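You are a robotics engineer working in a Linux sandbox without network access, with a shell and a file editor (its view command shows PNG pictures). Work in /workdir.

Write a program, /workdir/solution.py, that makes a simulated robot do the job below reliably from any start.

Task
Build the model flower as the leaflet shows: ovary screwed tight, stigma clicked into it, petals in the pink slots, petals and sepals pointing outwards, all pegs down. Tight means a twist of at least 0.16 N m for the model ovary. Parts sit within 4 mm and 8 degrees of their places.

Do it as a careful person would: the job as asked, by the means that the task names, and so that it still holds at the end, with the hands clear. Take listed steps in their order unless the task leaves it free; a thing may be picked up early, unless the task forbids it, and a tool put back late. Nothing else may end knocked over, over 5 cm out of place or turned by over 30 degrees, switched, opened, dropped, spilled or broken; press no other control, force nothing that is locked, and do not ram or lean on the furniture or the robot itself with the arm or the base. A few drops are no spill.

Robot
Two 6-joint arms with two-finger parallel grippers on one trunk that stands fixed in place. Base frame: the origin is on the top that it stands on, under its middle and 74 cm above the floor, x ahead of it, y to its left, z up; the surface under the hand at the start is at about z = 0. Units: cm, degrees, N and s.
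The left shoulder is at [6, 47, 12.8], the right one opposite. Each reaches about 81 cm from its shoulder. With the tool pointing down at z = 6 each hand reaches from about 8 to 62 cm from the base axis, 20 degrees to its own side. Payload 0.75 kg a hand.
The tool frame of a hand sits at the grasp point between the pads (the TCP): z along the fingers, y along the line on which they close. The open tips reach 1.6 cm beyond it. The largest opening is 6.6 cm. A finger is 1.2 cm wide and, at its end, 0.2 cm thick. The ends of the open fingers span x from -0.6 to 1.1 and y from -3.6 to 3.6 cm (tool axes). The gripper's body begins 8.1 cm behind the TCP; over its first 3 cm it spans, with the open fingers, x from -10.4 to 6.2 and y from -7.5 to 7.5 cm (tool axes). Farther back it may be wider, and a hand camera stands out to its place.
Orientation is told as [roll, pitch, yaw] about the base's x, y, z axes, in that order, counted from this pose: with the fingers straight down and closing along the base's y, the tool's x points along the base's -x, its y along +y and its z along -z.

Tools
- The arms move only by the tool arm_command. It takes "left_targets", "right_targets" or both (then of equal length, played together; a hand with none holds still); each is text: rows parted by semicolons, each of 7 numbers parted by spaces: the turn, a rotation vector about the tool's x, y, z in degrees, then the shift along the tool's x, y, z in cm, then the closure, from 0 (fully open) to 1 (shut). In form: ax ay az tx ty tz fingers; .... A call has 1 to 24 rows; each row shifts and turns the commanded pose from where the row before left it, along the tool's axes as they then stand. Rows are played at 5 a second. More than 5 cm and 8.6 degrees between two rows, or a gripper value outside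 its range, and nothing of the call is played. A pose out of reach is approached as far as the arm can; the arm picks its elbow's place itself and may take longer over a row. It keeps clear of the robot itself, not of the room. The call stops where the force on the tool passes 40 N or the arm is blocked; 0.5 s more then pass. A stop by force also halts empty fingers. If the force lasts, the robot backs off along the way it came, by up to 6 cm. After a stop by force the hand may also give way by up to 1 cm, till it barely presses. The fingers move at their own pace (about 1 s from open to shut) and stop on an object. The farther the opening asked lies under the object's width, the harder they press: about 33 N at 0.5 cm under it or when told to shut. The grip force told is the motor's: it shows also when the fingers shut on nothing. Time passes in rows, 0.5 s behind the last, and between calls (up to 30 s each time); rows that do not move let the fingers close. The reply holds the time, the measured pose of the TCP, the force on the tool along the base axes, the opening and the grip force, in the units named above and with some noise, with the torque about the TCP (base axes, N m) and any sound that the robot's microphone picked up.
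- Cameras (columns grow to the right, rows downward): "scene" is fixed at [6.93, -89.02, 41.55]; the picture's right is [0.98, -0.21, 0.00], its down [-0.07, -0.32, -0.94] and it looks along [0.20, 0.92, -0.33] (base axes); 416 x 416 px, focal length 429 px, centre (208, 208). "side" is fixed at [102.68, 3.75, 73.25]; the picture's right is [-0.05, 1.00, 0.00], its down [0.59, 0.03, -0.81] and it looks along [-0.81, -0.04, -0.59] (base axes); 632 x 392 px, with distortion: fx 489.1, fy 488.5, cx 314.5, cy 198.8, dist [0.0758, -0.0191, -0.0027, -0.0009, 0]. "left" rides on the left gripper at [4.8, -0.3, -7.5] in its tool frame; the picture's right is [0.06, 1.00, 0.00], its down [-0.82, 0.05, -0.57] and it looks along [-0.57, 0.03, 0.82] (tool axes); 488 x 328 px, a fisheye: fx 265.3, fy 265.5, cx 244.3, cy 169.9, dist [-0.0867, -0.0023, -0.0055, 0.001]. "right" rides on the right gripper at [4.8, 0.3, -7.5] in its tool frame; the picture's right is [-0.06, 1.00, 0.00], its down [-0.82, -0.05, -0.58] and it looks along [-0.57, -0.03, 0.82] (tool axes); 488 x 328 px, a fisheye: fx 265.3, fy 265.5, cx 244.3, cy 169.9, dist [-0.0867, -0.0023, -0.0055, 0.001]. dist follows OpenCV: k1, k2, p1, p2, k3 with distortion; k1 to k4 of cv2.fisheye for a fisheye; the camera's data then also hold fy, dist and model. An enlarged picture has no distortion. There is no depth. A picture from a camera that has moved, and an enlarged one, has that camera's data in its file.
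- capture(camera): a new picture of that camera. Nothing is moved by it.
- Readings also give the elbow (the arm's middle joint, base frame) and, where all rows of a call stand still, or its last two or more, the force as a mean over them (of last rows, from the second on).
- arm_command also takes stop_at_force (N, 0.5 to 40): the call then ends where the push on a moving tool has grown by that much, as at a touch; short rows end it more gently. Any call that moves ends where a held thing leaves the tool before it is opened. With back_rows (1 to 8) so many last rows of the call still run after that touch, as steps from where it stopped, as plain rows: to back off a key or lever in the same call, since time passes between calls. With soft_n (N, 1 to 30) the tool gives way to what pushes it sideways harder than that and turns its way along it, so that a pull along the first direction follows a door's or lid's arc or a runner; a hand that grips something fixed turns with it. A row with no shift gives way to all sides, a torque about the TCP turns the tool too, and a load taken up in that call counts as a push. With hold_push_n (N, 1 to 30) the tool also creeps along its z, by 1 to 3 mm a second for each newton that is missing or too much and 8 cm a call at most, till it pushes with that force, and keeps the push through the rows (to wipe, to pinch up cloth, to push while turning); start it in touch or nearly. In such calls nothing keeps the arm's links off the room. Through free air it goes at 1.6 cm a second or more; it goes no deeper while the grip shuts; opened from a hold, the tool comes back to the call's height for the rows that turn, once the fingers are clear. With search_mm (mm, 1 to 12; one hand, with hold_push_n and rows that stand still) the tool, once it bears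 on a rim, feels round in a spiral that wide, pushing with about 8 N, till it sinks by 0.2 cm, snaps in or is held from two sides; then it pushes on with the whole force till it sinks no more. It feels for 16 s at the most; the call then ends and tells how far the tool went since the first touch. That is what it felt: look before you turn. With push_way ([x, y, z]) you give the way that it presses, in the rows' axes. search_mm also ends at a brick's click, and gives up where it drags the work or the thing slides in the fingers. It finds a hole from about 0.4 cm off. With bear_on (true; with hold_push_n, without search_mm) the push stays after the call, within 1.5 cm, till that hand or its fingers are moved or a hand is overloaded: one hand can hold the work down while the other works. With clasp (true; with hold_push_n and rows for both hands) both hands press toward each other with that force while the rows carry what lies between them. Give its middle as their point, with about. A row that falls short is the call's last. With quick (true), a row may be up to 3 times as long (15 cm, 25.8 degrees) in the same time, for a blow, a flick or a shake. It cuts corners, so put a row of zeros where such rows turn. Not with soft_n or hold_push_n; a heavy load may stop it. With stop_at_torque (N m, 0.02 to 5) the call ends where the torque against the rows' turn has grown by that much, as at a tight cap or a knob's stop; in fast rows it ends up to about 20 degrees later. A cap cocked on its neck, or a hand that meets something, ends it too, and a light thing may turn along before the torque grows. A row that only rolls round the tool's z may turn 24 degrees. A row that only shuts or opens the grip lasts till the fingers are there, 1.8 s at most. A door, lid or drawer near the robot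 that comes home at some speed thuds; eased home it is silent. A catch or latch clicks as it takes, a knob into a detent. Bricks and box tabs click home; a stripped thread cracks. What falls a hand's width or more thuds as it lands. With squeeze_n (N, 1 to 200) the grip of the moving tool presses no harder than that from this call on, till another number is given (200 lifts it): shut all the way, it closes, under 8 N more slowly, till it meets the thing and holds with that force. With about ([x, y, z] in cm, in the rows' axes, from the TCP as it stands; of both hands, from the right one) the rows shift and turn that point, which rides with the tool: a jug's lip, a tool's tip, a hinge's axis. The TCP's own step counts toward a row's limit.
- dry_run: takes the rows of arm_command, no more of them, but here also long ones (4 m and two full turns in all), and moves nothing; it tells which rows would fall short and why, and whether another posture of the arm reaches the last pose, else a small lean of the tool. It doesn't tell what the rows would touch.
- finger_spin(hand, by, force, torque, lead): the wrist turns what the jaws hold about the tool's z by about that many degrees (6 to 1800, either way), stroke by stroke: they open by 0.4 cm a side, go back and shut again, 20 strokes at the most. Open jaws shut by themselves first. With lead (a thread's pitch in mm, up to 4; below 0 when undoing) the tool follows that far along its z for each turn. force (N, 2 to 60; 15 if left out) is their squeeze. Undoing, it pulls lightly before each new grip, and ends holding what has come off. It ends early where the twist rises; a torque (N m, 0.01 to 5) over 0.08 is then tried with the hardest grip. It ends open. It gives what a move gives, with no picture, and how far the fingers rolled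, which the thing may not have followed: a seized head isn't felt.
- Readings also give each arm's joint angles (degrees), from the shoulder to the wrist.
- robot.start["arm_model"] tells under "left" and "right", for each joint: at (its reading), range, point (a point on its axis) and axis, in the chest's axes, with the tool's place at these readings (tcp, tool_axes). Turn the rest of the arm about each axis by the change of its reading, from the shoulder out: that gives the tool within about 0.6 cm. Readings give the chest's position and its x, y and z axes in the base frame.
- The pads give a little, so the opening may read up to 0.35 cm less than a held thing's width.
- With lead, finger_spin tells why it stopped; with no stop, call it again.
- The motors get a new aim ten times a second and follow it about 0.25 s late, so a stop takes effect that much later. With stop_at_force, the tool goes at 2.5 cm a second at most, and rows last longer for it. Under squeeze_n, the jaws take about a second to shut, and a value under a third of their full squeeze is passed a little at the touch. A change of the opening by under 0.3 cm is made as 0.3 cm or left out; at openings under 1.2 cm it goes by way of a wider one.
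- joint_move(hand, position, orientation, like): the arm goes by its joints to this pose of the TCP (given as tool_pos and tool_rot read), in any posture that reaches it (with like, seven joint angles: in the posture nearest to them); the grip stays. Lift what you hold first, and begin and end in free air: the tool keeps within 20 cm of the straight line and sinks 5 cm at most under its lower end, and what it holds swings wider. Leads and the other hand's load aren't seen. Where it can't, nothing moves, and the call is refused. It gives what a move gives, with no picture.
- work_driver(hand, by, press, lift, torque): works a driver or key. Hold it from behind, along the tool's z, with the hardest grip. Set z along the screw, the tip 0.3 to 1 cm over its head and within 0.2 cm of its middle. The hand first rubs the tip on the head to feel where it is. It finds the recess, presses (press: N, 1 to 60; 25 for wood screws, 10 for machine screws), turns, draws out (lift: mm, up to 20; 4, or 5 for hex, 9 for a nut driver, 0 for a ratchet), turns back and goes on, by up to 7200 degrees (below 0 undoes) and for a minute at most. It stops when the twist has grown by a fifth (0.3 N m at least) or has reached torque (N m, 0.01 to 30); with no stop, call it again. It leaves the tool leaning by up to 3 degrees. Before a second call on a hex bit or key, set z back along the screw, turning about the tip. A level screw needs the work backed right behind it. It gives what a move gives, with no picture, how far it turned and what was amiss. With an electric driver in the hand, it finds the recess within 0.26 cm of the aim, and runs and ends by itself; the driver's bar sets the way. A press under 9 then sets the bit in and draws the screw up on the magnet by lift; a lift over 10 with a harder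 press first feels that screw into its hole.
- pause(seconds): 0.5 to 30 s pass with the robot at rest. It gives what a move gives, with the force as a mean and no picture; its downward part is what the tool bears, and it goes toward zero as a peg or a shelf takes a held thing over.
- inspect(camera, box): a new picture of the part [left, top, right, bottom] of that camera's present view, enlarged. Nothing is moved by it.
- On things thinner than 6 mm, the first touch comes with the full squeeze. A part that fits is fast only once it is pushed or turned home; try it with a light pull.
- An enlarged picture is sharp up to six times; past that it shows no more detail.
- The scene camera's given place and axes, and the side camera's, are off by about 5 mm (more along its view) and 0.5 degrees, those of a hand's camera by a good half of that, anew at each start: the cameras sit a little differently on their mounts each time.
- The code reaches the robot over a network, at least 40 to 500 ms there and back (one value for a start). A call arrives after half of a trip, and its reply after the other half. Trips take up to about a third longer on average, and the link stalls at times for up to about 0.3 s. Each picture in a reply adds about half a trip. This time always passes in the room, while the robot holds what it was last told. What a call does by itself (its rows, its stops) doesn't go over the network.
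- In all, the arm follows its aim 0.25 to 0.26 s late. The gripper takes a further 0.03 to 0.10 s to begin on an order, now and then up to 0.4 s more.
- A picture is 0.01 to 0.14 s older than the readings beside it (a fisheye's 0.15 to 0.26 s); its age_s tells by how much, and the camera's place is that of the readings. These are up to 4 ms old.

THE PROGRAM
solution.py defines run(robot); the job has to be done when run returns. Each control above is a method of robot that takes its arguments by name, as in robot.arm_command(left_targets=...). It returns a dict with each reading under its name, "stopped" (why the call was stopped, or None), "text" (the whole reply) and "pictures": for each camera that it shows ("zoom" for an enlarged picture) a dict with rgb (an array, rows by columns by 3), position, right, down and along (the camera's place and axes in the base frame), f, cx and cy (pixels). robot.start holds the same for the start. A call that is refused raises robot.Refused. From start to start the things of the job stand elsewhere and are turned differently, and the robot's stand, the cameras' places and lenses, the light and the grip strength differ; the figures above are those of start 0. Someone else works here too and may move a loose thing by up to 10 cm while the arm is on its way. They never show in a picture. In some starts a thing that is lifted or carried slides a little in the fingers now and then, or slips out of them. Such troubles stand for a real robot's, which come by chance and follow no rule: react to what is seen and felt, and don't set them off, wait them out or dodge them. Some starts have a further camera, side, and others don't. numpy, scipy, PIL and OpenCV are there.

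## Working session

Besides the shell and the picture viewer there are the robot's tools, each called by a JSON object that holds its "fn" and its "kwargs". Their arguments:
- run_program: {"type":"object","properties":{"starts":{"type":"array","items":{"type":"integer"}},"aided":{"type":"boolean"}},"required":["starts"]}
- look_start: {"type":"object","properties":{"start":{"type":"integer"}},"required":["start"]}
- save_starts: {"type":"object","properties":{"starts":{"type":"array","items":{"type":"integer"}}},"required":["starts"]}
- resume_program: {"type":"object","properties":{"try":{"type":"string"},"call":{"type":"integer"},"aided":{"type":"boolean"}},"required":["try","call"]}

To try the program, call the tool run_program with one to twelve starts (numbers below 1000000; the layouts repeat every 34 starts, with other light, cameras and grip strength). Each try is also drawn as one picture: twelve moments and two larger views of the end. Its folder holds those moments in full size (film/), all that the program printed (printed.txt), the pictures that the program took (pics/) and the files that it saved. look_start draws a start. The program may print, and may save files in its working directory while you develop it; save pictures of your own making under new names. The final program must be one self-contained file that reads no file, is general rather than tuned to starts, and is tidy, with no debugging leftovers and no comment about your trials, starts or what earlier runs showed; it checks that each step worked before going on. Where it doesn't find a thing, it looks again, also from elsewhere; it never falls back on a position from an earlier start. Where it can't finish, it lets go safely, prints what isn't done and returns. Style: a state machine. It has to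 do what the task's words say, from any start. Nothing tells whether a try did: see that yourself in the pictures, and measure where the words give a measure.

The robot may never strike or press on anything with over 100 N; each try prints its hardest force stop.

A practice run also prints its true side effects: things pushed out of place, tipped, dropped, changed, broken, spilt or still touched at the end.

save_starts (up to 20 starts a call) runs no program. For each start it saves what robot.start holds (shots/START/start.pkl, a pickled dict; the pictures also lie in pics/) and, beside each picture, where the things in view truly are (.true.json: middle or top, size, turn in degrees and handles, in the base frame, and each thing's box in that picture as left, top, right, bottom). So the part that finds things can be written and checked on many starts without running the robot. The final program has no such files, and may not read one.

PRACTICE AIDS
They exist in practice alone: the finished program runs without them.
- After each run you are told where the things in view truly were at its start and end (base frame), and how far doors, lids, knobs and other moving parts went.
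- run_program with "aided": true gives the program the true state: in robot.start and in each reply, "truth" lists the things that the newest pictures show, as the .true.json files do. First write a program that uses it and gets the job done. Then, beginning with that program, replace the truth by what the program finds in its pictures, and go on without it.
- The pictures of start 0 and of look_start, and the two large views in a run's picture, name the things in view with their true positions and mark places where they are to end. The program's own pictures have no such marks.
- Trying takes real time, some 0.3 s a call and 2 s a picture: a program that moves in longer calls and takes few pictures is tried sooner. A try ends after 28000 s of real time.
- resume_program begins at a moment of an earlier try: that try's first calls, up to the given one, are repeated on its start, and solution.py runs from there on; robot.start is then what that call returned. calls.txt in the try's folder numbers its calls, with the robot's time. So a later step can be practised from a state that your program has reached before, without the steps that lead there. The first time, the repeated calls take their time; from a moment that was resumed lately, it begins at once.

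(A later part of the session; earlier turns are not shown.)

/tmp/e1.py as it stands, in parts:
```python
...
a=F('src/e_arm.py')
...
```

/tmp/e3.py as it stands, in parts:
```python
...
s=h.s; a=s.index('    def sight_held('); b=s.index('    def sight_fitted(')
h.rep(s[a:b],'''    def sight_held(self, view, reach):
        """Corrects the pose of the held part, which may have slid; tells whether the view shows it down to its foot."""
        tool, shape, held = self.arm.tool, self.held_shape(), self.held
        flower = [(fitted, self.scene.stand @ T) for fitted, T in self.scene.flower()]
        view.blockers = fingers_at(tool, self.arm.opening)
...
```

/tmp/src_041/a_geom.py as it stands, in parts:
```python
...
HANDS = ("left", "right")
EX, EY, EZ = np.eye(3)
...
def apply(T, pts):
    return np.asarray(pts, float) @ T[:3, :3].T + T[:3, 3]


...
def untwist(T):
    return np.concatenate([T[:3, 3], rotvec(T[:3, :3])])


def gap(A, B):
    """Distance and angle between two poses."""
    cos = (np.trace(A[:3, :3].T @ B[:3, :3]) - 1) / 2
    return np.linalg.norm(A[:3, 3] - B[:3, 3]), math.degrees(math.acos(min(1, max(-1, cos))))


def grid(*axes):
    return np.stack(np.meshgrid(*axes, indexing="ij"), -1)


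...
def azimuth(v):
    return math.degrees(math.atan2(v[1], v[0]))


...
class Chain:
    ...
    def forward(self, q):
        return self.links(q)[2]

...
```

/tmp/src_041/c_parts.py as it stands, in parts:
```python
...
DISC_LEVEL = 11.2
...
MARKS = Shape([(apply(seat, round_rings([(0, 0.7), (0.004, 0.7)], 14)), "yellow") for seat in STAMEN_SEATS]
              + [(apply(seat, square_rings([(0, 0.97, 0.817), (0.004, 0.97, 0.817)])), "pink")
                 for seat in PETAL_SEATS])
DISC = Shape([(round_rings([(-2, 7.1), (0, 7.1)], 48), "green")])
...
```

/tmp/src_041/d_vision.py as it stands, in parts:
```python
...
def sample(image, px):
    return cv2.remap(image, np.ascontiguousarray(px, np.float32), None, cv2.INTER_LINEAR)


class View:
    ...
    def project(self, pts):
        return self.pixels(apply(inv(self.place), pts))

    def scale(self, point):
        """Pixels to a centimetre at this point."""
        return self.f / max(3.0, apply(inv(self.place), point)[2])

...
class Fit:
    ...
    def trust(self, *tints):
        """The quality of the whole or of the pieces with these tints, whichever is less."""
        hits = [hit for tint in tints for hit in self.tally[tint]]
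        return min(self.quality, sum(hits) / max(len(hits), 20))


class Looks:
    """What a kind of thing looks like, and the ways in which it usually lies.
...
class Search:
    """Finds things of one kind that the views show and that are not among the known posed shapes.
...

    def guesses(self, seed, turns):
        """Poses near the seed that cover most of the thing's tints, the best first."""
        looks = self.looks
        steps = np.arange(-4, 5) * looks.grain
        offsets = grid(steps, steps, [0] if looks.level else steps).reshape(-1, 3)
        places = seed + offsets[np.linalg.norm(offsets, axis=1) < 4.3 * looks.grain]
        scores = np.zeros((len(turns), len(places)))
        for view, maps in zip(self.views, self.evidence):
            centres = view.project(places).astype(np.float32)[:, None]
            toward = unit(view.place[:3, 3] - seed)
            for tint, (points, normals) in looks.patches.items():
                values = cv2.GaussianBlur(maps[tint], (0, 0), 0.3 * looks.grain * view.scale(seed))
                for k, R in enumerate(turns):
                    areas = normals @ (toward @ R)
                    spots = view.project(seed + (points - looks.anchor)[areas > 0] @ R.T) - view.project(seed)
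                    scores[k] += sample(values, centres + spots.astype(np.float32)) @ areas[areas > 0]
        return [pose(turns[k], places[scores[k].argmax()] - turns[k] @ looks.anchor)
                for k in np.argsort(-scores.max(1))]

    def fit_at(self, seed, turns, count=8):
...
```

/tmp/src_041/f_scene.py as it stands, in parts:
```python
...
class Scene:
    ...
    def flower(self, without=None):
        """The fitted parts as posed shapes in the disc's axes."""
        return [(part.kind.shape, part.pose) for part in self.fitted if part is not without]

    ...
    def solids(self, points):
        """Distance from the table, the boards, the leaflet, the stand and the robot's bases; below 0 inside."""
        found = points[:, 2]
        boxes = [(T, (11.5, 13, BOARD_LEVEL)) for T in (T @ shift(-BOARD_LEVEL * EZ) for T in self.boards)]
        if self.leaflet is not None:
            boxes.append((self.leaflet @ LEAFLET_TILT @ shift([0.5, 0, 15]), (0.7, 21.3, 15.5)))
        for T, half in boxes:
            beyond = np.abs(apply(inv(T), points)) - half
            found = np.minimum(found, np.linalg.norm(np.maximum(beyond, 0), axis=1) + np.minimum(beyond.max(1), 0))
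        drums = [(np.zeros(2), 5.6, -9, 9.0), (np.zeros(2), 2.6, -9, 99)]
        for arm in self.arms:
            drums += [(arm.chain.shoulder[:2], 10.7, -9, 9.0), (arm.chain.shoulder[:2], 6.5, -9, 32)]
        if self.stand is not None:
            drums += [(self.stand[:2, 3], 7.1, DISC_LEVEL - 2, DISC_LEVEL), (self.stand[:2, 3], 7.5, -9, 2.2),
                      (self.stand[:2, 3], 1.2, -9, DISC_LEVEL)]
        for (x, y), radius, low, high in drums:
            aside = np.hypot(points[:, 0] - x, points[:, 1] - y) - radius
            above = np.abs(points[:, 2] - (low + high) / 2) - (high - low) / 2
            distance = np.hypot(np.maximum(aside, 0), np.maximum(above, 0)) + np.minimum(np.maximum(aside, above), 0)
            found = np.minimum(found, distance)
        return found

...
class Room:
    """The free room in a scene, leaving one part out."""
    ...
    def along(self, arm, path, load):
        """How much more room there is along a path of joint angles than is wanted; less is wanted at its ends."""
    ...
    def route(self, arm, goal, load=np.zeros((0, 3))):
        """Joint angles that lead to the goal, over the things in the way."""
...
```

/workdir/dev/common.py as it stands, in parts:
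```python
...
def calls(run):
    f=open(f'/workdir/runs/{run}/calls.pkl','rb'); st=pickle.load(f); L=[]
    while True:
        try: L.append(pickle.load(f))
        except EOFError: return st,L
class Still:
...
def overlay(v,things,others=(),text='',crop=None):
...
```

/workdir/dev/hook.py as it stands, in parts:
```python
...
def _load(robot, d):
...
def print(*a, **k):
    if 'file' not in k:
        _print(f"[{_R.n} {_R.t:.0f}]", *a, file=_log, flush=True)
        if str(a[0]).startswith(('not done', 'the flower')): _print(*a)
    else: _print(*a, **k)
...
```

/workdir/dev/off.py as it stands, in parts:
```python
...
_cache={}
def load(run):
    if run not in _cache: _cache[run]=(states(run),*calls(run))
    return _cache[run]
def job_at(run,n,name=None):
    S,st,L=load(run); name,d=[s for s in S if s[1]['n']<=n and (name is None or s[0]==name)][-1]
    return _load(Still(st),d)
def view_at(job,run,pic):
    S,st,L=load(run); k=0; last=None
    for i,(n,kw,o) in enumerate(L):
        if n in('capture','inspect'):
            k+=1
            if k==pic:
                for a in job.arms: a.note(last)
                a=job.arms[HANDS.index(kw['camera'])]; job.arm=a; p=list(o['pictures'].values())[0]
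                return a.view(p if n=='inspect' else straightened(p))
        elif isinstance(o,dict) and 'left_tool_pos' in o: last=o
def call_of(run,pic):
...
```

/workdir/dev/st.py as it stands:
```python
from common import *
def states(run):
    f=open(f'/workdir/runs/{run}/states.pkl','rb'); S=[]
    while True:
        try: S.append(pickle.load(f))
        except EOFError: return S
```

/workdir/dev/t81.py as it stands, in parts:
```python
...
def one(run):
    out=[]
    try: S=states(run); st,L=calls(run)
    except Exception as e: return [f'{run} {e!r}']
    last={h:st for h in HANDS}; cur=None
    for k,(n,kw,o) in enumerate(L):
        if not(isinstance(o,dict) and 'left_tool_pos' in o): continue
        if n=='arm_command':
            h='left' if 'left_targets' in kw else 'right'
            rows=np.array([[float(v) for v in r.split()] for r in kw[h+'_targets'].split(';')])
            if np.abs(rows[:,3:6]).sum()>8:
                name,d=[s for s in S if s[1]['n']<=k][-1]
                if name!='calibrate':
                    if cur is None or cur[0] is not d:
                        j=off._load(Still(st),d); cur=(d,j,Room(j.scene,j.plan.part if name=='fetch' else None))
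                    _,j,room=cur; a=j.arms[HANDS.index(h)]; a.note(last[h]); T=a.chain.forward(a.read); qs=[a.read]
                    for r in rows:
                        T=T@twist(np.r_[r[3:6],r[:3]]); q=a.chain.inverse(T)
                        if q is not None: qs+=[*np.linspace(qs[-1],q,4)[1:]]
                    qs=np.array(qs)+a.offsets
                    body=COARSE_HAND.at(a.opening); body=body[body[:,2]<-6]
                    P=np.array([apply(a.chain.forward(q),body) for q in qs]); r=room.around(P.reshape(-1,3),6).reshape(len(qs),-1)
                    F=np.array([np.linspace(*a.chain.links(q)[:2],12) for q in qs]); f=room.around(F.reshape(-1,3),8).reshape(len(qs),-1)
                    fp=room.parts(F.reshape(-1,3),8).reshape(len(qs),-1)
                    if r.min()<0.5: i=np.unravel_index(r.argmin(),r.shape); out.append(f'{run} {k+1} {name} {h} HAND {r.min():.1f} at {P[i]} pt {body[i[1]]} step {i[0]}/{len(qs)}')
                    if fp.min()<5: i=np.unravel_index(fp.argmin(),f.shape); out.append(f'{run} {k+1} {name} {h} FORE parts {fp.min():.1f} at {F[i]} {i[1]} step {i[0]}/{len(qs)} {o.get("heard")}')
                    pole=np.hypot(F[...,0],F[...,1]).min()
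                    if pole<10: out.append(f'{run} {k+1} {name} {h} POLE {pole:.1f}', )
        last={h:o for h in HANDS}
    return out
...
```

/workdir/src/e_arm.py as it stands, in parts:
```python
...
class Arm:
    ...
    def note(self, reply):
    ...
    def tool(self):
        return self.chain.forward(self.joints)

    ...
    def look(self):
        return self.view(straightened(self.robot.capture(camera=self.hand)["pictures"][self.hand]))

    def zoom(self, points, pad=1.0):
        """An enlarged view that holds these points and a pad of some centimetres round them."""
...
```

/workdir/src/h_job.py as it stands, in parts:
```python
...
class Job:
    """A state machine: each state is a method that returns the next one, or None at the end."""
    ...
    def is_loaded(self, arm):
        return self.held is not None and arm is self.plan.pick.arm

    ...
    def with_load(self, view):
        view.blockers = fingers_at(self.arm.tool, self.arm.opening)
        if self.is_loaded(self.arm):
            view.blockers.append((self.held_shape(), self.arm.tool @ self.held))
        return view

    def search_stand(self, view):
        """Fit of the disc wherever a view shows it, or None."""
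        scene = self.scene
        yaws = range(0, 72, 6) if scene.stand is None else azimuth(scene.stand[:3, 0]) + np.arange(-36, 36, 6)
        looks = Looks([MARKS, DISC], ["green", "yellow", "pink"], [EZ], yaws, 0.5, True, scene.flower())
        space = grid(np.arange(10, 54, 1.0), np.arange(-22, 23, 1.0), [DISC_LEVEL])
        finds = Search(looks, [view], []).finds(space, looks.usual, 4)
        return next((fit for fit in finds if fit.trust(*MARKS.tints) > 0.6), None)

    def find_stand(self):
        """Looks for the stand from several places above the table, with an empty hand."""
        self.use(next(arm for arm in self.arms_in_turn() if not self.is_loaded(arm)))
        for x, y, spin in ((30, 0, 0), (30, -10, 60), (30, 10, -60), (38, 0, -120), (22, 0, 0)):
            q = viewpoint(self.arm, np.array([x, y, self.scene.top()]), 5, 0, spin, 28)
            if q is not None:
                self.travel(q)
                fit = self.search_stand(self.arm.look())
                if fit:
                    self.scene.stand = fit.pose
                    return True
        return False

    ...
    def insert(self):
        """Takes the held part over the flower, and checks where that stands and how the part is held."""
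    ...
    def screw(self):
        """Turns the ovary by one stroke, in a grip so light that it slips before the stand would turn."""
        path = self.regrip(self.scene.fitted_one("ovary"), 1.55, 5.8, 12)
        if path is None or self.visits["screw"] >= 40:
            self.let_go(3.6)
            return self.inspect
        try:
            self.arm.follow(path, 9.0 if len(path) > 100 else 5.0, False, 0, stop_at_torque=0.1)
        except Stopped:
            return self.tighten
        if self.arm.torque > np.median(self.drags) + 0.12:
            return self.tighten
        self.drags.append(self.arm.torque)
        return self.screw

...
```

```bash
cd /workdir; cp -r src /tmp/src_042; cat > dev/t83.py <<'E'
"""old and new stand search on pictures of past runs"""
import sys; sys.path.insert(0,'/workdir/dev')
from off import *
import off
from multiprocessing import Pool
np.set_printoptions(precision=2,suppress=True,linewidth=200)
def sweep(self, places, turns):
    scores = np.zeros((len(turns), len(places)))
    for view, maps in zip(self.views, self.evidence):
        for tint, (points, _) in self.looks.patches.items():
            values = cv2.GaussianBlur(maps[tint], (0, 0), 0.3 * view.scale(places.mean(0)))
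            for k, R in enumerate(turns):
                scores[k] += sample(values, view.project(places[:, None] + (points - self.looks.anchor) @ R.T)).sum(1)
    scores = scores.max(0)
    for _ in range(3):
        seed = places[scores.argmax()]
        scores[np.linalg.norm(places - seed, axis=1) < 3] = -np.inf
        yield self.fit_at(seed, turns)
def new(self, view):
    scene = self.scene
    yaws = range(0, 72, 6) if scene.stand is None else azimuth(scene.stand[:3, 0]) + np.arange(-36, 36, 6)
    looks = Looks([MARKS, DISC], ["green", "yellow", "pink"], [EZ], yaws, 0.5, True, scene.flower())
    space = grid(np.arange(10, 54, 1.0), np.arange(-22, 23, 1.0), [DISC_LEVEL]).reshape(-1,3)
    return next((fit for fit in sweep(Search(looks, [view], []), space, looks.usual) if fit.trust(*MARKS.tints) > 0.6), None)
def one(run):
    S,st,L=off.load(run); out=[]; pic=0; cnt=collections.Counter()
    for k,(n,kw,o) in enumerate(L):
        if n not in('capture','inspect'): continue
        pic+=1
        i=max(i for i,s in enumerate(S) if s[1]['n']<=k); name=S[i][0]
        if name not in('calibrate','verify','inspect'): continue
        cnt[name]+=1
        if cnt[name]%3!=1: continue
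        j=off._load(Still(st),S[i][1]); after=off._load(Still(st),S[i+1][1])
        if name=='calibrate' and pic>1: j=after
        v=view_at(j,run,pic); res=[]
        for f in (Job.search_stand,new):
            t=time.time(); fit=f(j,v); res.append((0 if fit is None else 1 if gap(fit.pose,after.scene.stand)[0]<(1 if pic>1 else 6) else -1,time.time()-t))
        out.append((run,pic,name,len(j.scene.fitted),*res))
    off._cache.clear()
    return out
if __name__=='__main__':
    runs=sorted(os.path.basename(r) for a in sys.argv[1:] for r in glob.glob(f'/workdir/runs/{a}*')); R=[]
    for o in Pool(2).imap(one,runs): R+=o
    pickle.dump(R,open('/tmp/t83.pkl','wb'))
    for lo,hi in ((0,0),(1,6),(7,11),(12,17)):
        r=[x for x in R if lo<=x[3]<=hi]
        print(lo,hi,len(r),[(collections.Counter(x[k][0] for x in r),round(np.mean([x[k][1] for x in r]),2)) for k in (4,5)])
    print([(x[0][9:],x[1],x[2],x[3]) for x in R if x[5][0]!=1])
E
time python3 dev/t83.py 042
```

```text
0 0 60 [(Counter({1: 60}), np.float64(0.07)), (Counter({0: 60}), np.float64(0.29))]
1 6 26 [(Counter({1: 20, 0: 6}), np.float64(0.19)), (Counter({0: 26}), np.float64(0.29))]
7 11 24 [(Counter({1: 14, 0: 10}), np.float64(0.46)), (Counter({0: 18, 1: 6}), np.float64(0.42))]
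12 17 54 [(Counter({0: 47, 1: 7}), np.float64(1.21)), (Counter({0: 42, 1: 12}), np.float64(0.46))]
[('236', 1, 'calibrate', 0), ('236', 4, 'calibrate', 0), ('236', 7, 'calibrate', 0), ('236', 10, 'calibrate', 0), ('236', 13, 'calibrate', 0), ('236', 28, 'verify', 1), ('236', 48, 'verify', 4), ('236', 65, 'verify', 7), ('236', 81, 'verify', 10), ('236', 97, 'verify', 13), ('236', 112, 'verify', 16), ('236', 119, 'inspect', 17), ('236', 122, 'inspect', 17), ('237', 1, 'calibrate', 0), ('237', 4, 'calibrate', 0), ('237', 7, 'calibrate', 0), ('237', 10, 'calibrate', 0), ('237', 13, 'calibrate', 0), ('237', 31, 'verify', 1), ('237', 53, 'verify', 4), ('237', 68, 'verify', 7), ('237', 84, 'verify', 10), ('237', 102, 'verify', 13), ('237', 124, 'verify', 16), ('237', 131, 'inspect', 17), ('237', 134, 'inspect', 17), ('239', 1, 'calibrate', 0), ('239', 4, 'calibrate', 0), ('239', 7, 'calibrate', 0), ('239', 10, 'calibrate', 0), ('239', 13, 'calibrate', 0), ('239', 30, 'verify', 1), ('239', 50, 'verify', 4), ('239', 66, 'verify', 7), ('239', 98, 'verify', 13), ('239', 114, 'verify', 16), ('239', 120, 'inspect', 17), ('239', 123, 'inspect', 17), ('241', 1, 'calibrate', 0), ('241', 4, 'calibrate', 0), ('241', 7, 'calibrate', 0), ('241', 10, 'calibrate', 0), ('241', 13, 'calibrate', 0), ('241', 31, 'verify', 1), ('241', 51, 'verify', 4), ('241', 66, 'verify', 7), ('241', 113, 'verify', 16), ('241', 162, 'inspect', 16), ('241', 165, 'inspect', 16), ('241', 168, 'inspect', 16), ('241', 171, 'inspect', 16), ('241', 174, 'inspect', 16), ('241', 177, 'inspect', 16), ('244', 1, 'calibrate', 0), ('244', 4, 'calibrate', 0), ('244', 7, 'calibrate', 0), ('244', 10, 'calibrate', 0), ('244', 13, 'calibrate', 0), ('244', 30, 'verify', 1), ('244', 31, 'inspect', 1), ('244', 34, 'inspect', 1), ('244',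 57, 'verify', 4), ('244', 112, 'verify', 7), ('244', 162, 'verify', 16), ('244', 171, 'inspect', 17), ('244', 174, 'inspect', 17), ('246', 1, 'calibrate', 0), ('246', 4, 'calibrate', 0), ('246', 7, 'calibrate', 0), ('246', 10, 'calibrate', 0), ('246', 13, 'calibrate', 0), ('246', 28, 'verify', 1), ('246', 49, 'verify', 4), ('246', 65, 'verify', 7), ('246', 80, 'verify', 10), ('246', 112, 'verify', 16), ('246', 118, 'inspect', 17), ('246', 121, 'inspect', 17), ('249', 1, 'calibrate', 0), ('249', 4, 'calibrate', 0), ('249', 7, 'calibrate', 0), ('249', 10, 'calibrate', 0), ('249', 13, 'calibrate', 0), ('249', 28, 'verify', 1), ('249', 49, 'verify', 4), ('249', 64, 'verify', 7), ('249', 83, 'verify', 10), ('249', 116, 'verify', 16), ('249', 122, 'inspect', 17), ('249', 125, 'inspect', 17), ('251', 1, 'calibrate', 0), ('251', 4, 'calibrate', 0), ('251', 7, 'calibrate', 0), ('251', 10, 'calibrate', 0), ('251', 13, 'calibrate', 0), ('251', 30, 'verify', 1), ('251', 51, 'verify', 4), ('251', 66, 'verify', 7), ('251', 122, 'inspect', 17), ('263', 1, 'calibrate', 0), ('263', 4, 'calibrate', 0), ('263', 7, 'calibrate', 0), ('263', 10, 'calibrate', 0), ('263', 13, 'calibrate', 0), ('263', 28, 'verify', 1), ('263', 48, 'verify', 4), ('263', 63, 'verify', 7), ('263', 78, 'verify', 10), ('263', 95, 'verify', 13), ('263', 111, 'verify', 16), ('263', 119, 'inspect', 17), ('263', 122, 'inspect', 17), ('264', 1, 'calibrate', 0), ('264', 4, 'calibrate', 0), ('264', 7, 'calibrate', 0), ('264', 10, 'calibrate', 0), ('264', 13, 'calibrate', 0), ('264', 31, 'verify', 1), ('264', 60, 'verify', 4), ('264', 80, 'verify', 7), ('264', 95, 'verify', 10), ('264', 133, 'inspect', 17), ('266', 1, 'calibrate', 0), ('266', 4, 'calibrate', 0), ('266', 7, 'calibrate', 0), ('266', 10, 'calibrate', 0), ('266',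 13, 'calibrate', 0), ('266', 28, 'verify', 1), ('266', 53, 'verify', 4), ('266', 72, 'verify', 7), ('266', 104, 'verify', 13), ('266', 119, 'verify', 16), ('266', 125, 'inspect', 17), ('266', 128, 'inspect', 17), ('268', 1, 'calibrate', 0), ('268', 4, 'calibrate', 0), ('268', 7, 'calibrate', 0), ('268', 10, 'calibrate', 0), ('268', 13, 'calibrate', 0), ('268', 28, 'verify', 1), ('268', 49, 'verify', 4), ('268', 64, 'verify', 7), ('268', 100, 'verify', 13), ('268', 117, 'verify', 16), ('268', 123, 'inspect', 17), ('268', 126, 'inspect', 17)]
real	1m20.178s
user	2m24.699s
sys	0m2.339s
```

```bash
cd /workdir; sed -i 's/values = cv2.GaussianBlur(maps\[tint\], (0, 0), 0.3 \* view.scale(places.mean(0)))/values = cv2.GaussianBlur(np.maximum(maps[tint], 0), (0, 0), 0.3 * view.scale(places.mean(0)))/; s/    print(\[(x\[0\]\[9:\].*/    print([(x[0][9:],x[1],x[3]) for x in R if x[5][0]!=1][:60])/; s/for f in (Job.search_stand,new)/for f in (lambda j,v:None,new)/' dev/t83.py; time python3 dev/t83.py 042; sed -n 25,38p src/c_parts.py
```

```text
0 0 60 [(Counter({0: 60}), np.float64(0.0)), (Counter({1: 60}), np.float64(0.28))]
1 6 26 [(Counter({0: 26}), np.float64(0.0)), (Counter({1: 26}), np.float64(0.29))]
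7 11 24 [(Counter({0: 24}), np.float64(0.0)), (Counter({1: 24}), np.float64(0.4))]
12 17 54 [(Counter({0: 54}), np.float64(0.0)), (Counter({1: 47, 0: 4, -1: 3}), np.float64(0.72))]
[('241', 162, 16), ('241', 165, 16), ('241', 168, 16), ('241', 171, 16), ('241', 174, 16), ('241', 177, 16), ('249', 116, 16)]
    (round_rings([(5.4, 0.43), (5.61, 0.65), (7.13, 0.65), (7.38, 0.42)], 14), "yellow")])

DISC_LEVEL = 11.2
BOARD_LEVEL = 1.8
SPOKES = [turn([0, 0, 72 * k]) for k in range(5)]
STAMEN_SEATS = [spoke @ shift([3.35, 0, 0]) for spoke in SPOKES]
SEPAL_SEATS = [spoke @ shift([5.7, 0, 0]) for spoke in SPOKES]
PETAL_SEATS = [spoke @ turn([0, 0, 36]) @ shift([5.075, 0, 0]) for spoke in SPOKES]
MARKS = Shape([(apply(seat, round_rings([(0, 0.7), (0.004, 0.7)], 14)), "yellow") for seat in STAMEN_SEATS]
              + [(apply(seat, square_rings([(0, 0.97, 0.817), (0.004, 0.97, 0.817)])), "pink")
                 for seat in PETAL_SEATS])
DISC = Shape([(round_rings([(-2, 7.1), (0, 7.1)], 48), "green")])
FOOT = Shape([(round_rings([(-DISC_LEVEL, 7.5), (-9, 7.5), (-9, 1.2), (-2, 1.2)], 24), "green")])
BOARD = Shape([(square_rings([(-BOARD_LEVEL, 11.5, 13), (0, 11.5, 13)]), "wood")])
real	0m40.201s
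user	1m13.180s
sys	0m1.773s
```

```bash
cd /workdir; cat > dev/t82.py <<'E'
import sys; sys.path.insert(0,'/workdir/dev')
from off import *
import t83
np.set_printoptions(precision=2,suppress=True,linewidth=200)
run='042_start241'
j=job_at(run,728,'inspect'); sc=j.scene
print(untwist(sc.stand))
old=Search.fit_at
def fa(s,seed,turns,count=8):
    f=old(s,seed,turns,count); print('   seed',seed,'->',untwist(f.pose),f'q {f.quality:.2f} t {f.trust(*MARKS.tints):.2f} seen {f.seen:.2f}', {str(k):(len(v),round(float(np.mean(v)),2)) for k,v in f.tally.items() if len(v)}); return f
Search.fit_at=fa
for pic in (162,163,164,165,166,167,168,174):
    v=view_at(j,run,pic); print(pic); f=t83.new(j,v); print(f and untwist(f.pose))
E
python3 dev/t82.py
```

```text
[31.5   6.13 11.16 -0.31 -0.29  4.55]
162
   seed [28.  11.  11.2] -> [27.58 11.51 10.97 -0.81  0.03 -6.75] q 0.85 t 0.85 seen 0.38 {'yellow': (26, 1.0), 'pink': (31, 0.94), 'green': (44, 0.7)}
[27.58 11.51 10.97 -0.81  0.03 -6.75]
163
   seed [30.   3.  11.2] -> [ 28.07   4.07  11.37  -0.06  -0.92 -15.06] q 0.11 t 0.11 seen 0.27 {'yellow': (26, 0.12), 'pink': (15, 0.27), 'green': (23, 0.0)}
   seed [34.   6.  11.2] -> [33.23  6.38 11.39 -0.18 -0.94 28.25] q 0.19 t 0.16 seen 0.29 {'yellow': (24, 0.29), 'pink': (19, 0.0), 'green': (24, 0.25)}
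   seed [30.  11.  11.2] -> [27.93 11.51 11.2   0.    0.   -8.02] q 0.00 t 0.00 seen 0.00 {}
None
164
   seed [28.  11.  11.2] -> [28.06 11.51 10.6  -0.97  0.77 -9.55] q 0.16 t 0.16 seen 0.26 {'yellow': (28, 0.18), 'pink': (19, 0.16), 'green': (14, 0.14)}
   seed [36.  11.  11.2] -> [37.26 12.14 11.25 -0.35 -1.3  15.35] q 0.17 t 0.17 seen 0.28 {'yellow': (11, 0.36), 'pink': (26, 0.23), 'green': (22, 0.0)}
   seed [30.   4.  11.2] -> [30.02  3.89 11.47 -0.72  0.18 32.42] q 0.05 t 0.05 seen 0.35 {'yellow': (27, 0.0), 'pink': (23, 0.17), 'green': (32, 0.0)}
None
165
   seed [27.  11.  11.2] -> [27.47 11.38 10.79 -1.26 -0.33 -7.09] q 0.46 t 0.46 seen 0.32 {'yellow': (25, 0.32), 'pink': (11, 0.82), 'green': (38, 0.45)}
   seed [24.   8.  11.2] -> [23.91  8.25 11.79 -0.38  0.88 25.03] q 0.15 t 0.15 seen 0.29 {'yellow': (19, 0.37), 'pink': (17, 0.12), 'green': (30, 0.03)}
   seed [30.  11.  11.2] -> [27.49 11.39 10.78 -1.33 -0.19 -7.03] q 0.51 t 0.51 seen 0.32 {'yellow': (24, 0.42), 'pink': (11, 0.82), 'green': (38, 0.47)}
None
166
   seed [29.   6.  11.2] -> [29.13  6.52 10.8  -0.06 -0.53 21.11] q 0.16 t 0.16 seen 0.14 {'yellow': (8, 0.38), 'pink': (2, 0.0), 'green': (21, 0.1)}
   seed [28.  12.  11.2] -> [ 27.15  11.42  10.29   2.12  -1.21 -10.05] q 0.57 t 0.00 seen 0.09 {'green': (21, 0.57)}
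   seed [33.   9.  11.2] -> [ 31.49  10.4   11.43  -0.76   0.28 -31.98] q 0.16 t 0.16 seen 0.23 {'yellow': (12, 0.0), 'pink': (7, 0.57), 'green': (38, 0.13)}
None
167
   seed [37.  10.  11.2] -> [36.93 10.17 11.16  0.3   0.01 29.25] q 0.08 t 0.08 seen 0.27 {'yellow': (24, 0.12), 'pink': (22, 0.09), 'green': (14, 0.0)}
   seed [28.  11.  11.2] -> [27.48 11.51 11.12 -2.43  0.1  -6.63] q 0.35 t 0.35 seen 0.18 {'yellow': (11, 0.18), 'pink': (11, 0.73), 'green': (21, 0.24)}
   seed [31.   3.  11.2] -> [ 28.74   4.78  11.31  -0.11  -0.35 -35.84] q 0.11 t 0.11 seen 0.33 {'yellow': (20, 0.3), 'pink': (23, 0.09), 'green': (32, 0.0)}
None
168
   seed [28.  11.  11.2] -> [27.74 11.41 10.85 -0.22 -0.29 -6.7 ] q 0.86 t 0.86 seen 0.33 {'yellow': (28, 1.0), 'pink': (22, 1.0), 'green': (27, 0.59)}
[27.74 11.41 10.85 -0.22 -0.29 -6.7 ]
174
   seed [28.  11.  11.2] -> [27.74 11.45 10.83 -0.33 -0.43 -6.66] q 0.83 t 0.83 seen 0.36 {'yellow': (28, 1.0), 'pink': (24, 1.0), 'green': (31, 0.55)}
[27.74 11.45 10.83 -0.33 -0.43 -6.66]
```

```bash
cd /workdir; python3 - <<'E'
import sys; sys.path.insert(0,'/workdir/dev'); from ed import F
f=F('src/d_vision.py')
f.rep('''    def guesses(self, seed, turns):''','''    def sweep(self, places, turns):
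        """The fit at that one of many places where the whole thing would cover most of its tints."""
        scores = np.zeros((len(turns), len(places)))
        for view, maps in zip(self.views, self.evidence):
            for tint, (points, _) in self.looks.patches.items():
                values = cv2.GaussianBlur(np.maximum(maps[tint], 0), (0, 0), 0.3 * view.scale(places.mean(0)))
                for k, R in enumerate(turns):
                    spots = view.project(places[:, None] + (points - self.looks.anchor) @ R.T)
                    scores[k] += sample(values, spots).sum(1)
        return self.fit_at(places[scores.max(0).argmax()], turns)

    def guesses(self, seed, turns):''')
f=F('src/h_job.py')
f.rep('''    def search_stand(self, view):
        """Fit of the disc wherever a view shows it, or None."""''','''    def search_stand(self, view, least=0.6):
        """Fit of the disc wherever a view shows it, or None if that fit deserves less than the least trust."""''')
f.rep('''        space = grid(np.arange(10, 54, 1.0), np.arange(-22, 23, 1.0), [DISC_LEVEL])
        finds = Search(looks, [view], []).finds(space, looks.usual, 4)
        return next((fit for fit in finds if fit.trust(*MARKS.tints) > 0.6), None)
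''','''        places = grid(np.arange(10, 54, 1.0), np.arange(-22, 23, 1.0), [DISC_LEVEL]).reshape(-1, 3)
        fit = Search(looks, [view], []).sweep(places, looks.usual)
        return fit if fit.trust(*MARKS.tints) >= least else None
''')
f.rep('''                fit = self.search_stand(self.arm.look())
                if fit:''','''                guess = self.search_stand(self.arm.look(), 0)
                fit = self.search_stand(self.arm.zoom(apply(guess.pose, DISC.vertices), 4))
                if fit:''')
E
python3 - <<'E'
s=open('/workdir/dev/t83.py').read()
s=s.replace("for f in (lambda j,v:None,new)","for f in (lambda j,v:None,Job.search_stand)").replace("if name not in('calibrate','verify','inspect'): continue","if name not in('calibrate','verify','inspect','insert'): continue").replace("if cnt[name]%3!=1: continue","if cnt[name]%3!=1 and name!='calibrate': continue").replace("v=view_at(j,run,pic); res=[]","v=view_at(j,run,pic); res=[]\n        if name=='insert': j.with_load(v)")
open('/workdir/dev/t83.py','w').write(s)
E
time python3 dev/t83.py 042 041 040 039
```

```text
0 0 672 [(Counter({0: 672}), np.float64(0.0)), (Counter({1: 651, 0: 21}), np.float64(0.29))]
1 6 204 [(Counter({0: 204}), np.float64(0.0)), (Counter({1: 179, 0: 25}), np.float64(0.32))]
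7 11 177 [(Counter({0: 177}), np.float64(0.0)), (Counter({1: 163, 0: 14}), np.float64(0.46))]
12 17 293 [(Counter({0: 293}), np.float64(0.0)), (Counter({1: 284, 0: 6, -1: 3}), np.float64(0.7))]
[('136', 1, 0), ('138', 89, 11), ('139', 1, 0), ('139', 68, 7), ('142', 62, 5), ('149', 28, 0), ('152', 30, 1), ('152', 43, 2), ('152', 101, 13), ('160', 1, 0), ('160', 30, 1), ('160', 43, 2), ('164', 66, 6), ('174', 28, 0), ('178', 26, 0), ('182', 30, 1), ('184', 46, 3), ('184', 61, 6), ('185', 28, 0), ('185', 63, 6), ('185', 101, 11), ('188', 73, 8), ('188', 89, 11), ('190', 1, 0), ('190', 31, 1), ('190', 49, 2), ('193', 28, 0), ('193', 72, 7), ('201', 30, 0), ('185', 89, 11), ('204', 1, 0), ('204', 28, 1), ('204', 61, 6), ('213', 1, 0), ('219', 28, 0), ('219', 68, 7), ('220', 28, 1), ('220', 93, 12), ('222', 1, 0), ('227', 76, 7), ('235', 31, 1), ('235', 64, 5), ('237', 1, 0), ('237', 28, 0), ('237', 77, 8), ('237', 95, 11), ('236', 79, 9), ('237', 1, 0), ('237', 76, 8), ('241', 1, 0), ('241', 49, 3), ('241', 64, 6), ('241', 162, 16), ('241', 165, 16), ('241', 168, 16), ('241', 171, 16), ('241', 174, 16), ('241', 177, 16), ('244', 64, 4), ('244', 70, 4)]
real	4m50.137s
user	9m6.884s
sys	0m10.866s
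```

```bash
cd /workdir; cat > dev/t84.py <<'E'
import sys; sys.path.insert(0,'/workdir/dev')
from off import *
import off
np.set_printoptions(precision=2,suppress=True,linewidth=200)
ims=[]
for run in sys.argv[1:]:
    S,st,L=off.load(run); j=off._load(Still(st),S[0][1]); after=off._load(Still(st),S[1][1])
    v=view_at(j,run,1); f=j.search_stand(v,0)
    print(run,untwist(f.pose),after.scene.stand[:3,3],f'q {f.quality:.2f} t {f.trust(*MARKS.tints):.2f} seen {f.seen:.2f}',[c[0] for c in L if c[0] in('capture','inspect')][:3])
    ims.append(cv2.resize(overlay(v,[(MARKS,f.pose),(DISC,f.pose)],text=run),None,fx=.6,fy=.6)); off._cache.clear()
while len(ims)%3: ims.append(ims[0]*0)
cv2.imwrite('/tmp/m.jpg',np.vstack([np.hstack(ims[k:k+3]) for k in range(0,len(ims),3)]))
E
python3 dev/t84.py 039_start136 039_start139 039_start160 040_start190 041_start204 041_start213 041_start222 041_start237 042_start241
```

```text
039_start136 [28.57 16.55 11.72  2.93 -0.24 -2.67] [40.   -5.02 11.2 ] q 0.08 t 0.08 seen 0.78 ['capture', 'inspect', 'inspect']
039_start139 [30.17 21.51 11.67  2.44 -2.44 33.46] [31.57  6.09 11.2 ] q 0.10 t 0.10 seen 0.89 ['capture', 'inspect', 'inspect']
039_start160 [29.69 21.63 11.48  2.08  1.22 55.66] [26.92  1.37 11.2 ] q 0.08 t 0.08 seen 0.86 ['capture', 'inspect', 'inspect']
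040_start190 [29.67 20.44 10.96 -3.33 -0.03 21.93] [34.87 -0.77 11.2 ] q 0.09 t 0.09 seen 0.86 ['capture', 'inspect', 'inspect']
041_start204 [30.82 21.4  11.25  0.13 -2.69 27.77] [39.95 -4.99 11.2 ] q 0.06 t 0.06 seen 0.92 ['capture', 'inspect', 'inspect']
041_start213 [29.05 23.23 11.43  0.57  1.72 -2.33] [35.87 -2.56 11.2 ] q 0.07 t 0.07 seen 0.83 ['capture', 'inspect', 'inspect']
041_start222 [32.39 22.23 12.09 -1.82  1.89 13.49] [34.13 -1.59 11.2 ] q 0.08 t 0.08 seen 1.00 ['capture', 'inspect', 'inspect']
041_start237 [25.68 21.85 11.17 -1.52  2.03 46.  ] [34.78  6.39 11.2 ] q 0.14 t 0.14 seen 0.56 ['capture', 'inspect', 'inspect']
042_start241 [30.38 21.3  11.64  1.21 -2.26 31.57] [31.56  6.1  11.2 ] q 0.09 t 0.09 seen 0.90 ['capture', 'inspect', 'inspect']
```

View /tmp/m.jpg

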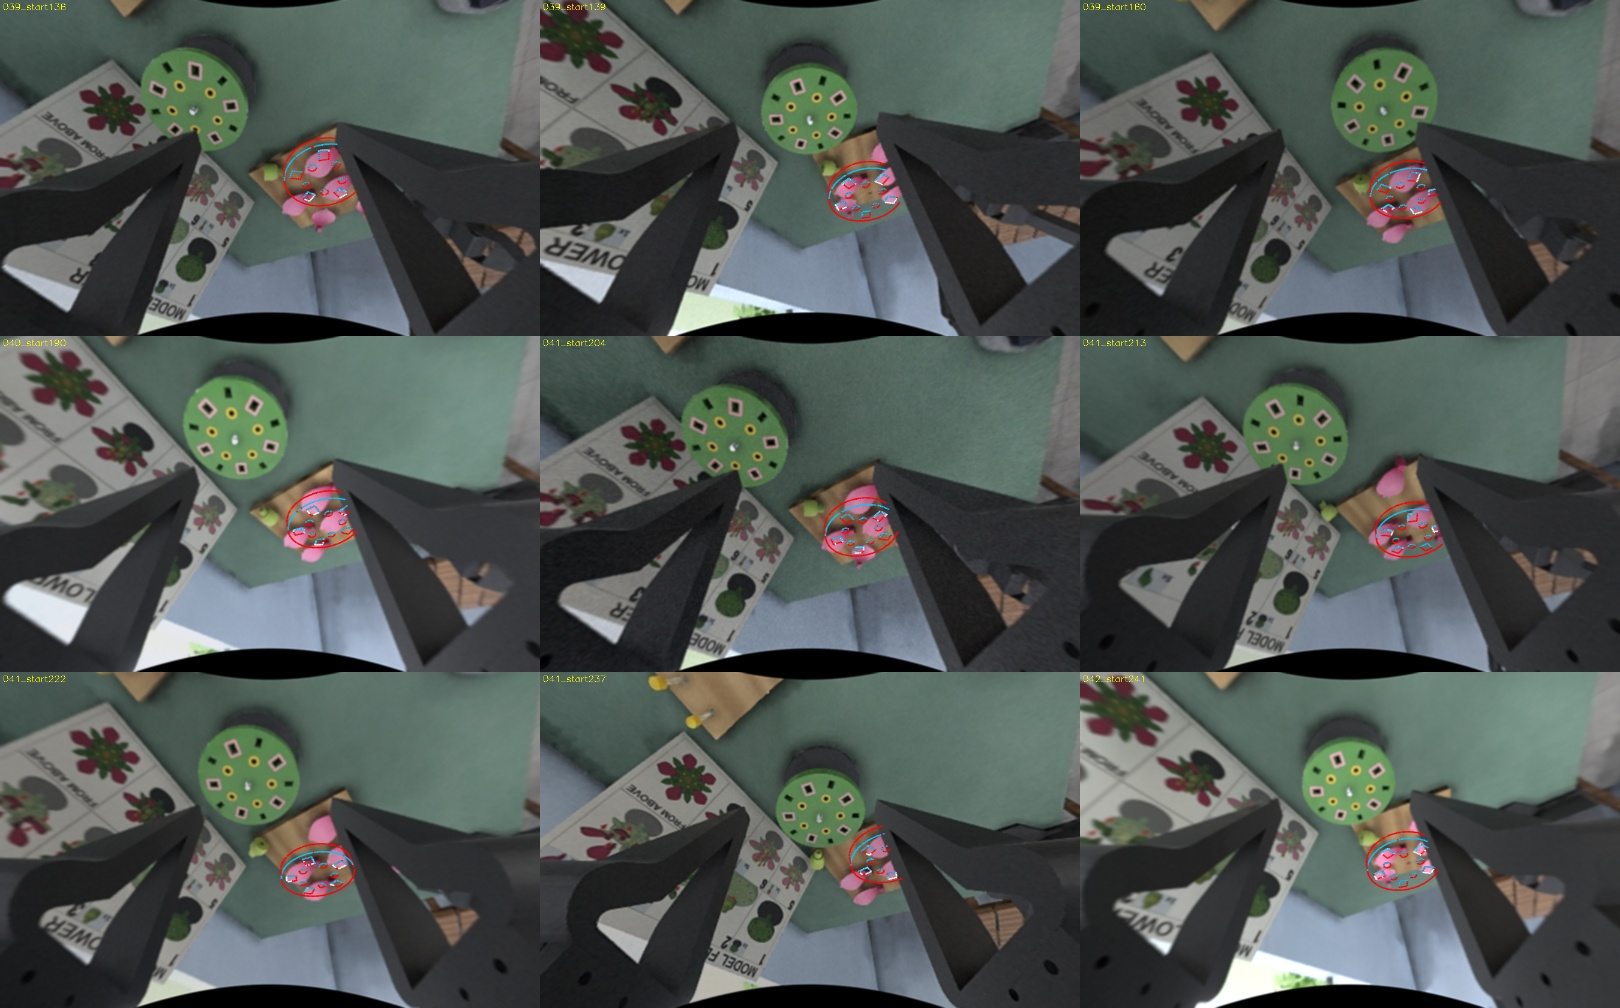

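```bash
cd /workdir; python3 - <<'E'
import sys; sys.path.insert(0,'/workdir/dev'); from ed import F
f=F('src/d_vision.py')
f.rep('''scores[k] += sample(values, spots).sum(1)''','''scores[k] += np.log(sample(values, spots).mean(1) + 0.1)''')
f.rep('''would cover most of its tints."""
        scores = np.zeros((len(turns), len(places)))
        for view, maps in zip(self.views, self.evidence):
            for tint, (points, _)''','''would cover most of each of its tints."""
        scores = np.zeros((len(turns), len(places)))
        for view, maps in zip(self.views, self.evidence):
            for tint, (points, _)''')
E
time python3 dev/t83.py 042 041 040 039; python3 dev/t82.py 2>&1 | head -0
```

```text
0 0 672 [(Counter({0: 672}), np.float64(0.0)), (Counter({1: 671, 0: 1}), np.float64(0.3))]
1 6 204 [(Counter({0: 204}), np.float64(0.0)), (Counter({1: 194, 0: 10}), np.float64(0.32))]
7 11 177 [(Counter({0: 177}), np.float64(0.0)), (Counter({1: 170, 0: 7}), np.float64(0.46))]
12 17 293 [(Counter({0: 293}), np.float64(0.0)), (Counter({1: 279, 0: 11, -1: 3}), np.float64(0.73))]
[('136', 1, 0), ('137', 133, 17), ('139', 68, 7), ('152', 30, 1), ('152', 43, 2), ('152', 98, 13), ('152', 101, 13), ('160', 30, 1), ('164', 66, 6), ('164', 117, 16), ('184', 46, 3), ('184', 63, 7), ('185', 89, 11), ('204', 61, 6), ('213', 116, 16), ('220', 28, 1), ('220', 93, 12), ('220', 95, 13), ('227', 76, 7), ('237', 77, 8), ('236', 79, 9), ('236', 81, 10), ('241', 162, 16), ('241', 165, 16), ('241', 168, 16), ('241', 171, 16), ('241', 174, 16), ('241', 177, 16), ('244', 74, 4), ('244', 100, 5), ('249', 116, 16), ('263', 61, 6)]
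real	4m57.853s
user	9m22.462s
sys	0m10.128s
```

```bash
cd /workdir; python3 dev/t84.py 039_start136; sed -i 's/f=t83.new(j,v)/f=j.search_stand(v,0)/' dev/t82.py; python3 dev/t82.py | grep -v "^\[" | cut -c1-110
cat > dev/t85.py <<'E'
"""route margins for the long moves of past runs, with the present source"""
import sys,glob,os; sys.path.insert(0,'/workdir/dev')
from off import *
import off
from multiprocessing import Pool
np.set_printoptions(precision=1,suppress=True,linewidth=200)
def one(run):
    out=[]; S=states(run); st,L=calls(run); last=st; cur=None
    for k,(n,kw,o) in enumerate(L):
        if not(isinstance(o,dict) and 'left_tool_pos' in o) or n in('capture','inspect'): continue
        if n=='arm_command' and kw.get('quick') and 'stop_at_torque' not in kw:
            h='left' if 'left_targets' in kw else 'right'
            rows=np.array([[float(v) for v in r.split()] for r in kw[h+'_targets'].split(';')])
            name,d=[s for s in S if s[1]['n']<=k][-1]
            if np.abs(rows[:,3:6]).sum()>4 and name not in('calibrate','recover') and not o['stopped']:
                if cur is None or cur[0] is not d: cur=(d,off._load(Still(st),d))
                j=cur[1]; a=j.arms[HANDS.index(h)]; a.note(o); goal=a.joints
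                for b in j.arms: b.note(last)
                load=apply(j.held,j.plan.part.kind.coarse) if j.is_loaded(a) else np.zeros((0,3))
                room=Room(j.scene); t=time.time(); path=room.route(a,goal,load); t=time.time()-t
                out.append((room.along(a,[a.joints,*path],load),run[4:],k+1,name,h,len(path),a.tool[:3,3],a.chain.forward(goal)[:3,3],t))
        last=o
    return out
if __name__=='__main__':
    runs=sorted(os.path.basename(r) for a in sys.argv[1:] for r in glob.glob(f'/workdir/runs/{a}*')); R=[]
    for o in Pool(2).imap(one,runs): R+=o
    m=np.array([r[0] for r in R]); print(len(R),[(t,int((m<t).sum())) for t in (0,-.25,-.5,-1,-2,-3)],'time',np.mean([r[-1] for r in R]))
    for r in sorted(R,key=lambda r:r[0])[:40]: print(round(r[0],1),*r[1:-1])
E
python3 - <<'E'
import sys; sys.path.insert(0,'/workdir/dev'); from ed import F
f=F('/workdir/src/f_scene.py')
f.rep('''        drums = [(np.zeros(2), 5.6, -9, 9.0), (np.zeros(2), 2.6, -9, 99)]
''','''        mast = -0.25 * points[:, 2], 0  # it leans backward
        drums = [((0, 0), 5.6, -9, 9.0), (mast, 2.6, -9, 99)]
''')
E
time python3 dev/t85.py 039 040 041 042
```

```text
039_start136 [42.06 -6.81 10.72  0.69  0.42 14.02] [40.   -5.02 11.2 ] q 0.11 t 0.09 seen 0.90 ['capture', 'inspect', 'inspect']
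162
   seed [28.  11.  11.2] -> [27.58 11.51 10.97 -0.81  0.03 -6.75] q 0.85 t 0.85 seen 0.38 {'yellow': (26, 1.0)
163
   seed [34.   6.  11.2] -> [33.23  6.38 11.39 -0.18 -0.94 28.25] q 0.19 t 0.16 seen 0.29 {'yellow': (24, 0.29
164
   seed [28.  11.  11.2] -> [28.06 11.51 10.6  -0.97  0.77 -9.55] q 0.16 t 0.16 seen 0.26 {'yellow': (28, 0.18
165
   seed [27.   9.  11.2] -> [27.47 11.37 10.77 -1.34 -0.38 -7.1 ] q 0.46 t 0.43 seen 0.32 {'yellow': (26, 0.27
166
   seed [27.   4.  11.2] -> [28.44  5.25 11.21 -0.24  0.88 24.28] q 0.08 t 0.00 seen 0.18 {'yellow': (7, 0.0),
167
   seed [32.   8.  11.2] -> [ 31.4    9.22  11.14   0.86  -0.17 -29.04] q 0.13 t 0.13 seen 0.29 {'yellow': (22
168
   seed [30.  11.  11.2] -> [27.74 11.41 10.84 -0.21 -0.32 -6.7 ] q 0.84 t 0.84 seen 0.34 {'yellow': (28, 0.96
174
   seed [30.  11.  11.2] -> [27.74 11.45 10.83 -0.33 -0.43 -6.66] q 0.83 t 0.83 seen 0.36 {'yellow': (28, 1.0)
3247 [(0, 74), (-0.25, 61), (-0.5, 48), (-1, 35), (-2, 13), (-3, 4)] time 0.022086259141715813
-4.1 start235 77 insert left 3 [15.  15.9  5.8] [31.5 -2.8 18.9]
-3.6 start213 378 insert right 2 [  5.8 -14.6   5.1] [34.8 -4.  22.9]
-3.2 start201 357 fetch right 3 [  9.5 -13.7   7.2] [  2.3 -15.4   5.6]
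-3.1 start201 78 insert left 3 [15.5 16.1  5.7] [30.8 -2.4 15.7]
-3.0 start241 496 lay_down right 2 [ 39.1 -26.7  12. ] [12.3 14.6 17.9]
-2.9 start174 74 insert left 3 [15.7 15.9  5.6] [31.3 -2.3 16.1]
-2.7 start185 388 lay_down right 3 [  7.7 -23.5   4.9] [13.4 11.3  5.1]
-2.7 start185 403 insert left 2 [13.9 11.3  4.7] [26.9 -3.1 22.9]
-2.3 start201 63 lay_down left 1 [34.3  7.4  5.7] [16. 16.  6.]
-2.2 start149 176 insert right 3 [  4.  -23.2   6.8] [25.   6.5 20.6]
-2.2 start235 64 lay_down left 1 [34.3  7.5  5.8] [15.7 16.1  6. ]
-2.1 start251 155 insert right 3 [  4.  -23.1   6.7] [25.1  6.2 21.4]
-2.0 start185 76 insert right 2 [18.4  9.9  5.8] [27.  -3.2 15.8]
-1.8 start219 78 insert right 2 [18.   9.3  5.5] [27.4 -3.2 16.1]
-1.8 start155 429 insert right 3 [  5.9 -14.7   4.9] [34.  -0.2 23.1]
-1.8 start161 227 insert left 2 [26.  18.7  6.4] [30.1  1.9 20.9]
-1.7 start185 74 insert left 3 [17.7  9.3  5.7] [28.9 -2.6 16. ]
-1.6 start201 70 fetch left 3 [12.  16.   6.3] [12.1 15.8  6.8]
-1.6 start263 234 insert left 2 [25.9 18.1  6.6] [29.   7.6 21. ]
-1.5 start266 247 fetch right 3 [  2.  -17.4   4.9] [ 12.5 -17.3   6. ]
-1.4 start266 233 fetch right 3 [  6.2 -19.2   8.6] [  4.  -18.4   7.1]
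-1.3 start142 196 lay_down right 3 [ 34.4 -50.1   6. ] [ 11.1 -16.8   4.8]
-1.3 start235 55 fetch left 1 [37.7  8.3  6.2] [35.   9.7  6.9]
-1.2 start201 55 fetch left 1 [38.   8.4  6.3] [35.   9.8  6.8]
-1.2 start178 62 insert left 3 [55.  18.5  5.9] [32.6 -2.7 16. ]
-1.2 start227 374 lay_down left 3 [48.  26.5  6.4] [10.7 -1.9  6.6]
-1.1 start142 201 fetch right 3 [  7.6 -15.3   5.2] [ 16.3 -21.1   5.3]
-1.1 start174 244 insert left 2 [25.8 14.1  7.2] [32.4 -6.4 20.9]
-1.1 start175 76 insert left 3 [19.6  9.6  5.8] [30.4  0.7 15.9]
-1.1 start249 74 screw left 2 [24.5  0.5 16.6] [29.4  2.1 19.2]
-1.0 start185 88 screw right 2 [23.3 -2.  16.2] [28.1 -3.7 18.9]
-1.0 start149 90 screw left 2 [23.1  0.7 16.5] [28.1  2.  19.2]
-1.0 start246 62 insert left 3 [54.9 18.4  5.6] [32.9 -2.7 16.1]
-1.0 start204 361 fetch left 3 [23.6 44.1 26.6] [ 17.3 -10.2   5.9]
-1.0 start136 413 insert left 2 [21.9  7.3  4.6] [39.7 -3.4 23.3]
-0.9 start220 394 fetch right 3 [22.4  8.2 21.1] [ 39.4 -32.4  12.2]
-0.7 start175 228 lay_down right 3 [ 20.3 -27.6   6.4] [  6.1 -18.4   4.5]
-0.7 start152 428 fetch right 3 [22.6  8.5 21. ] [ 36.8 -17.9  14.5]
-0.7 start175 220 fetch right 2 [23.8  2.4 18.4] [ 18.8 -24.7   7.4]
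-0.7 start155 253 insert right 3 [ 10.7 -34.7   6.3] [37.9 -2.8 20.9]Traceback (most recent call last):
  File "<stdin>", line 2, in <module>
  File "/workdir/dev/ed.py", line 2, in __init__
    def __init__(s,p): s.p='/workdir/'+p; s.s=open(s.p).read()
                                              ~~~~^^^^^
FileNotFoundError: [Errno 2] No such file or directory: '/workdir//workdir/src/f_scene.py'

real	0m58.997s
user	1m48.991s
sys	0m3.179s
```

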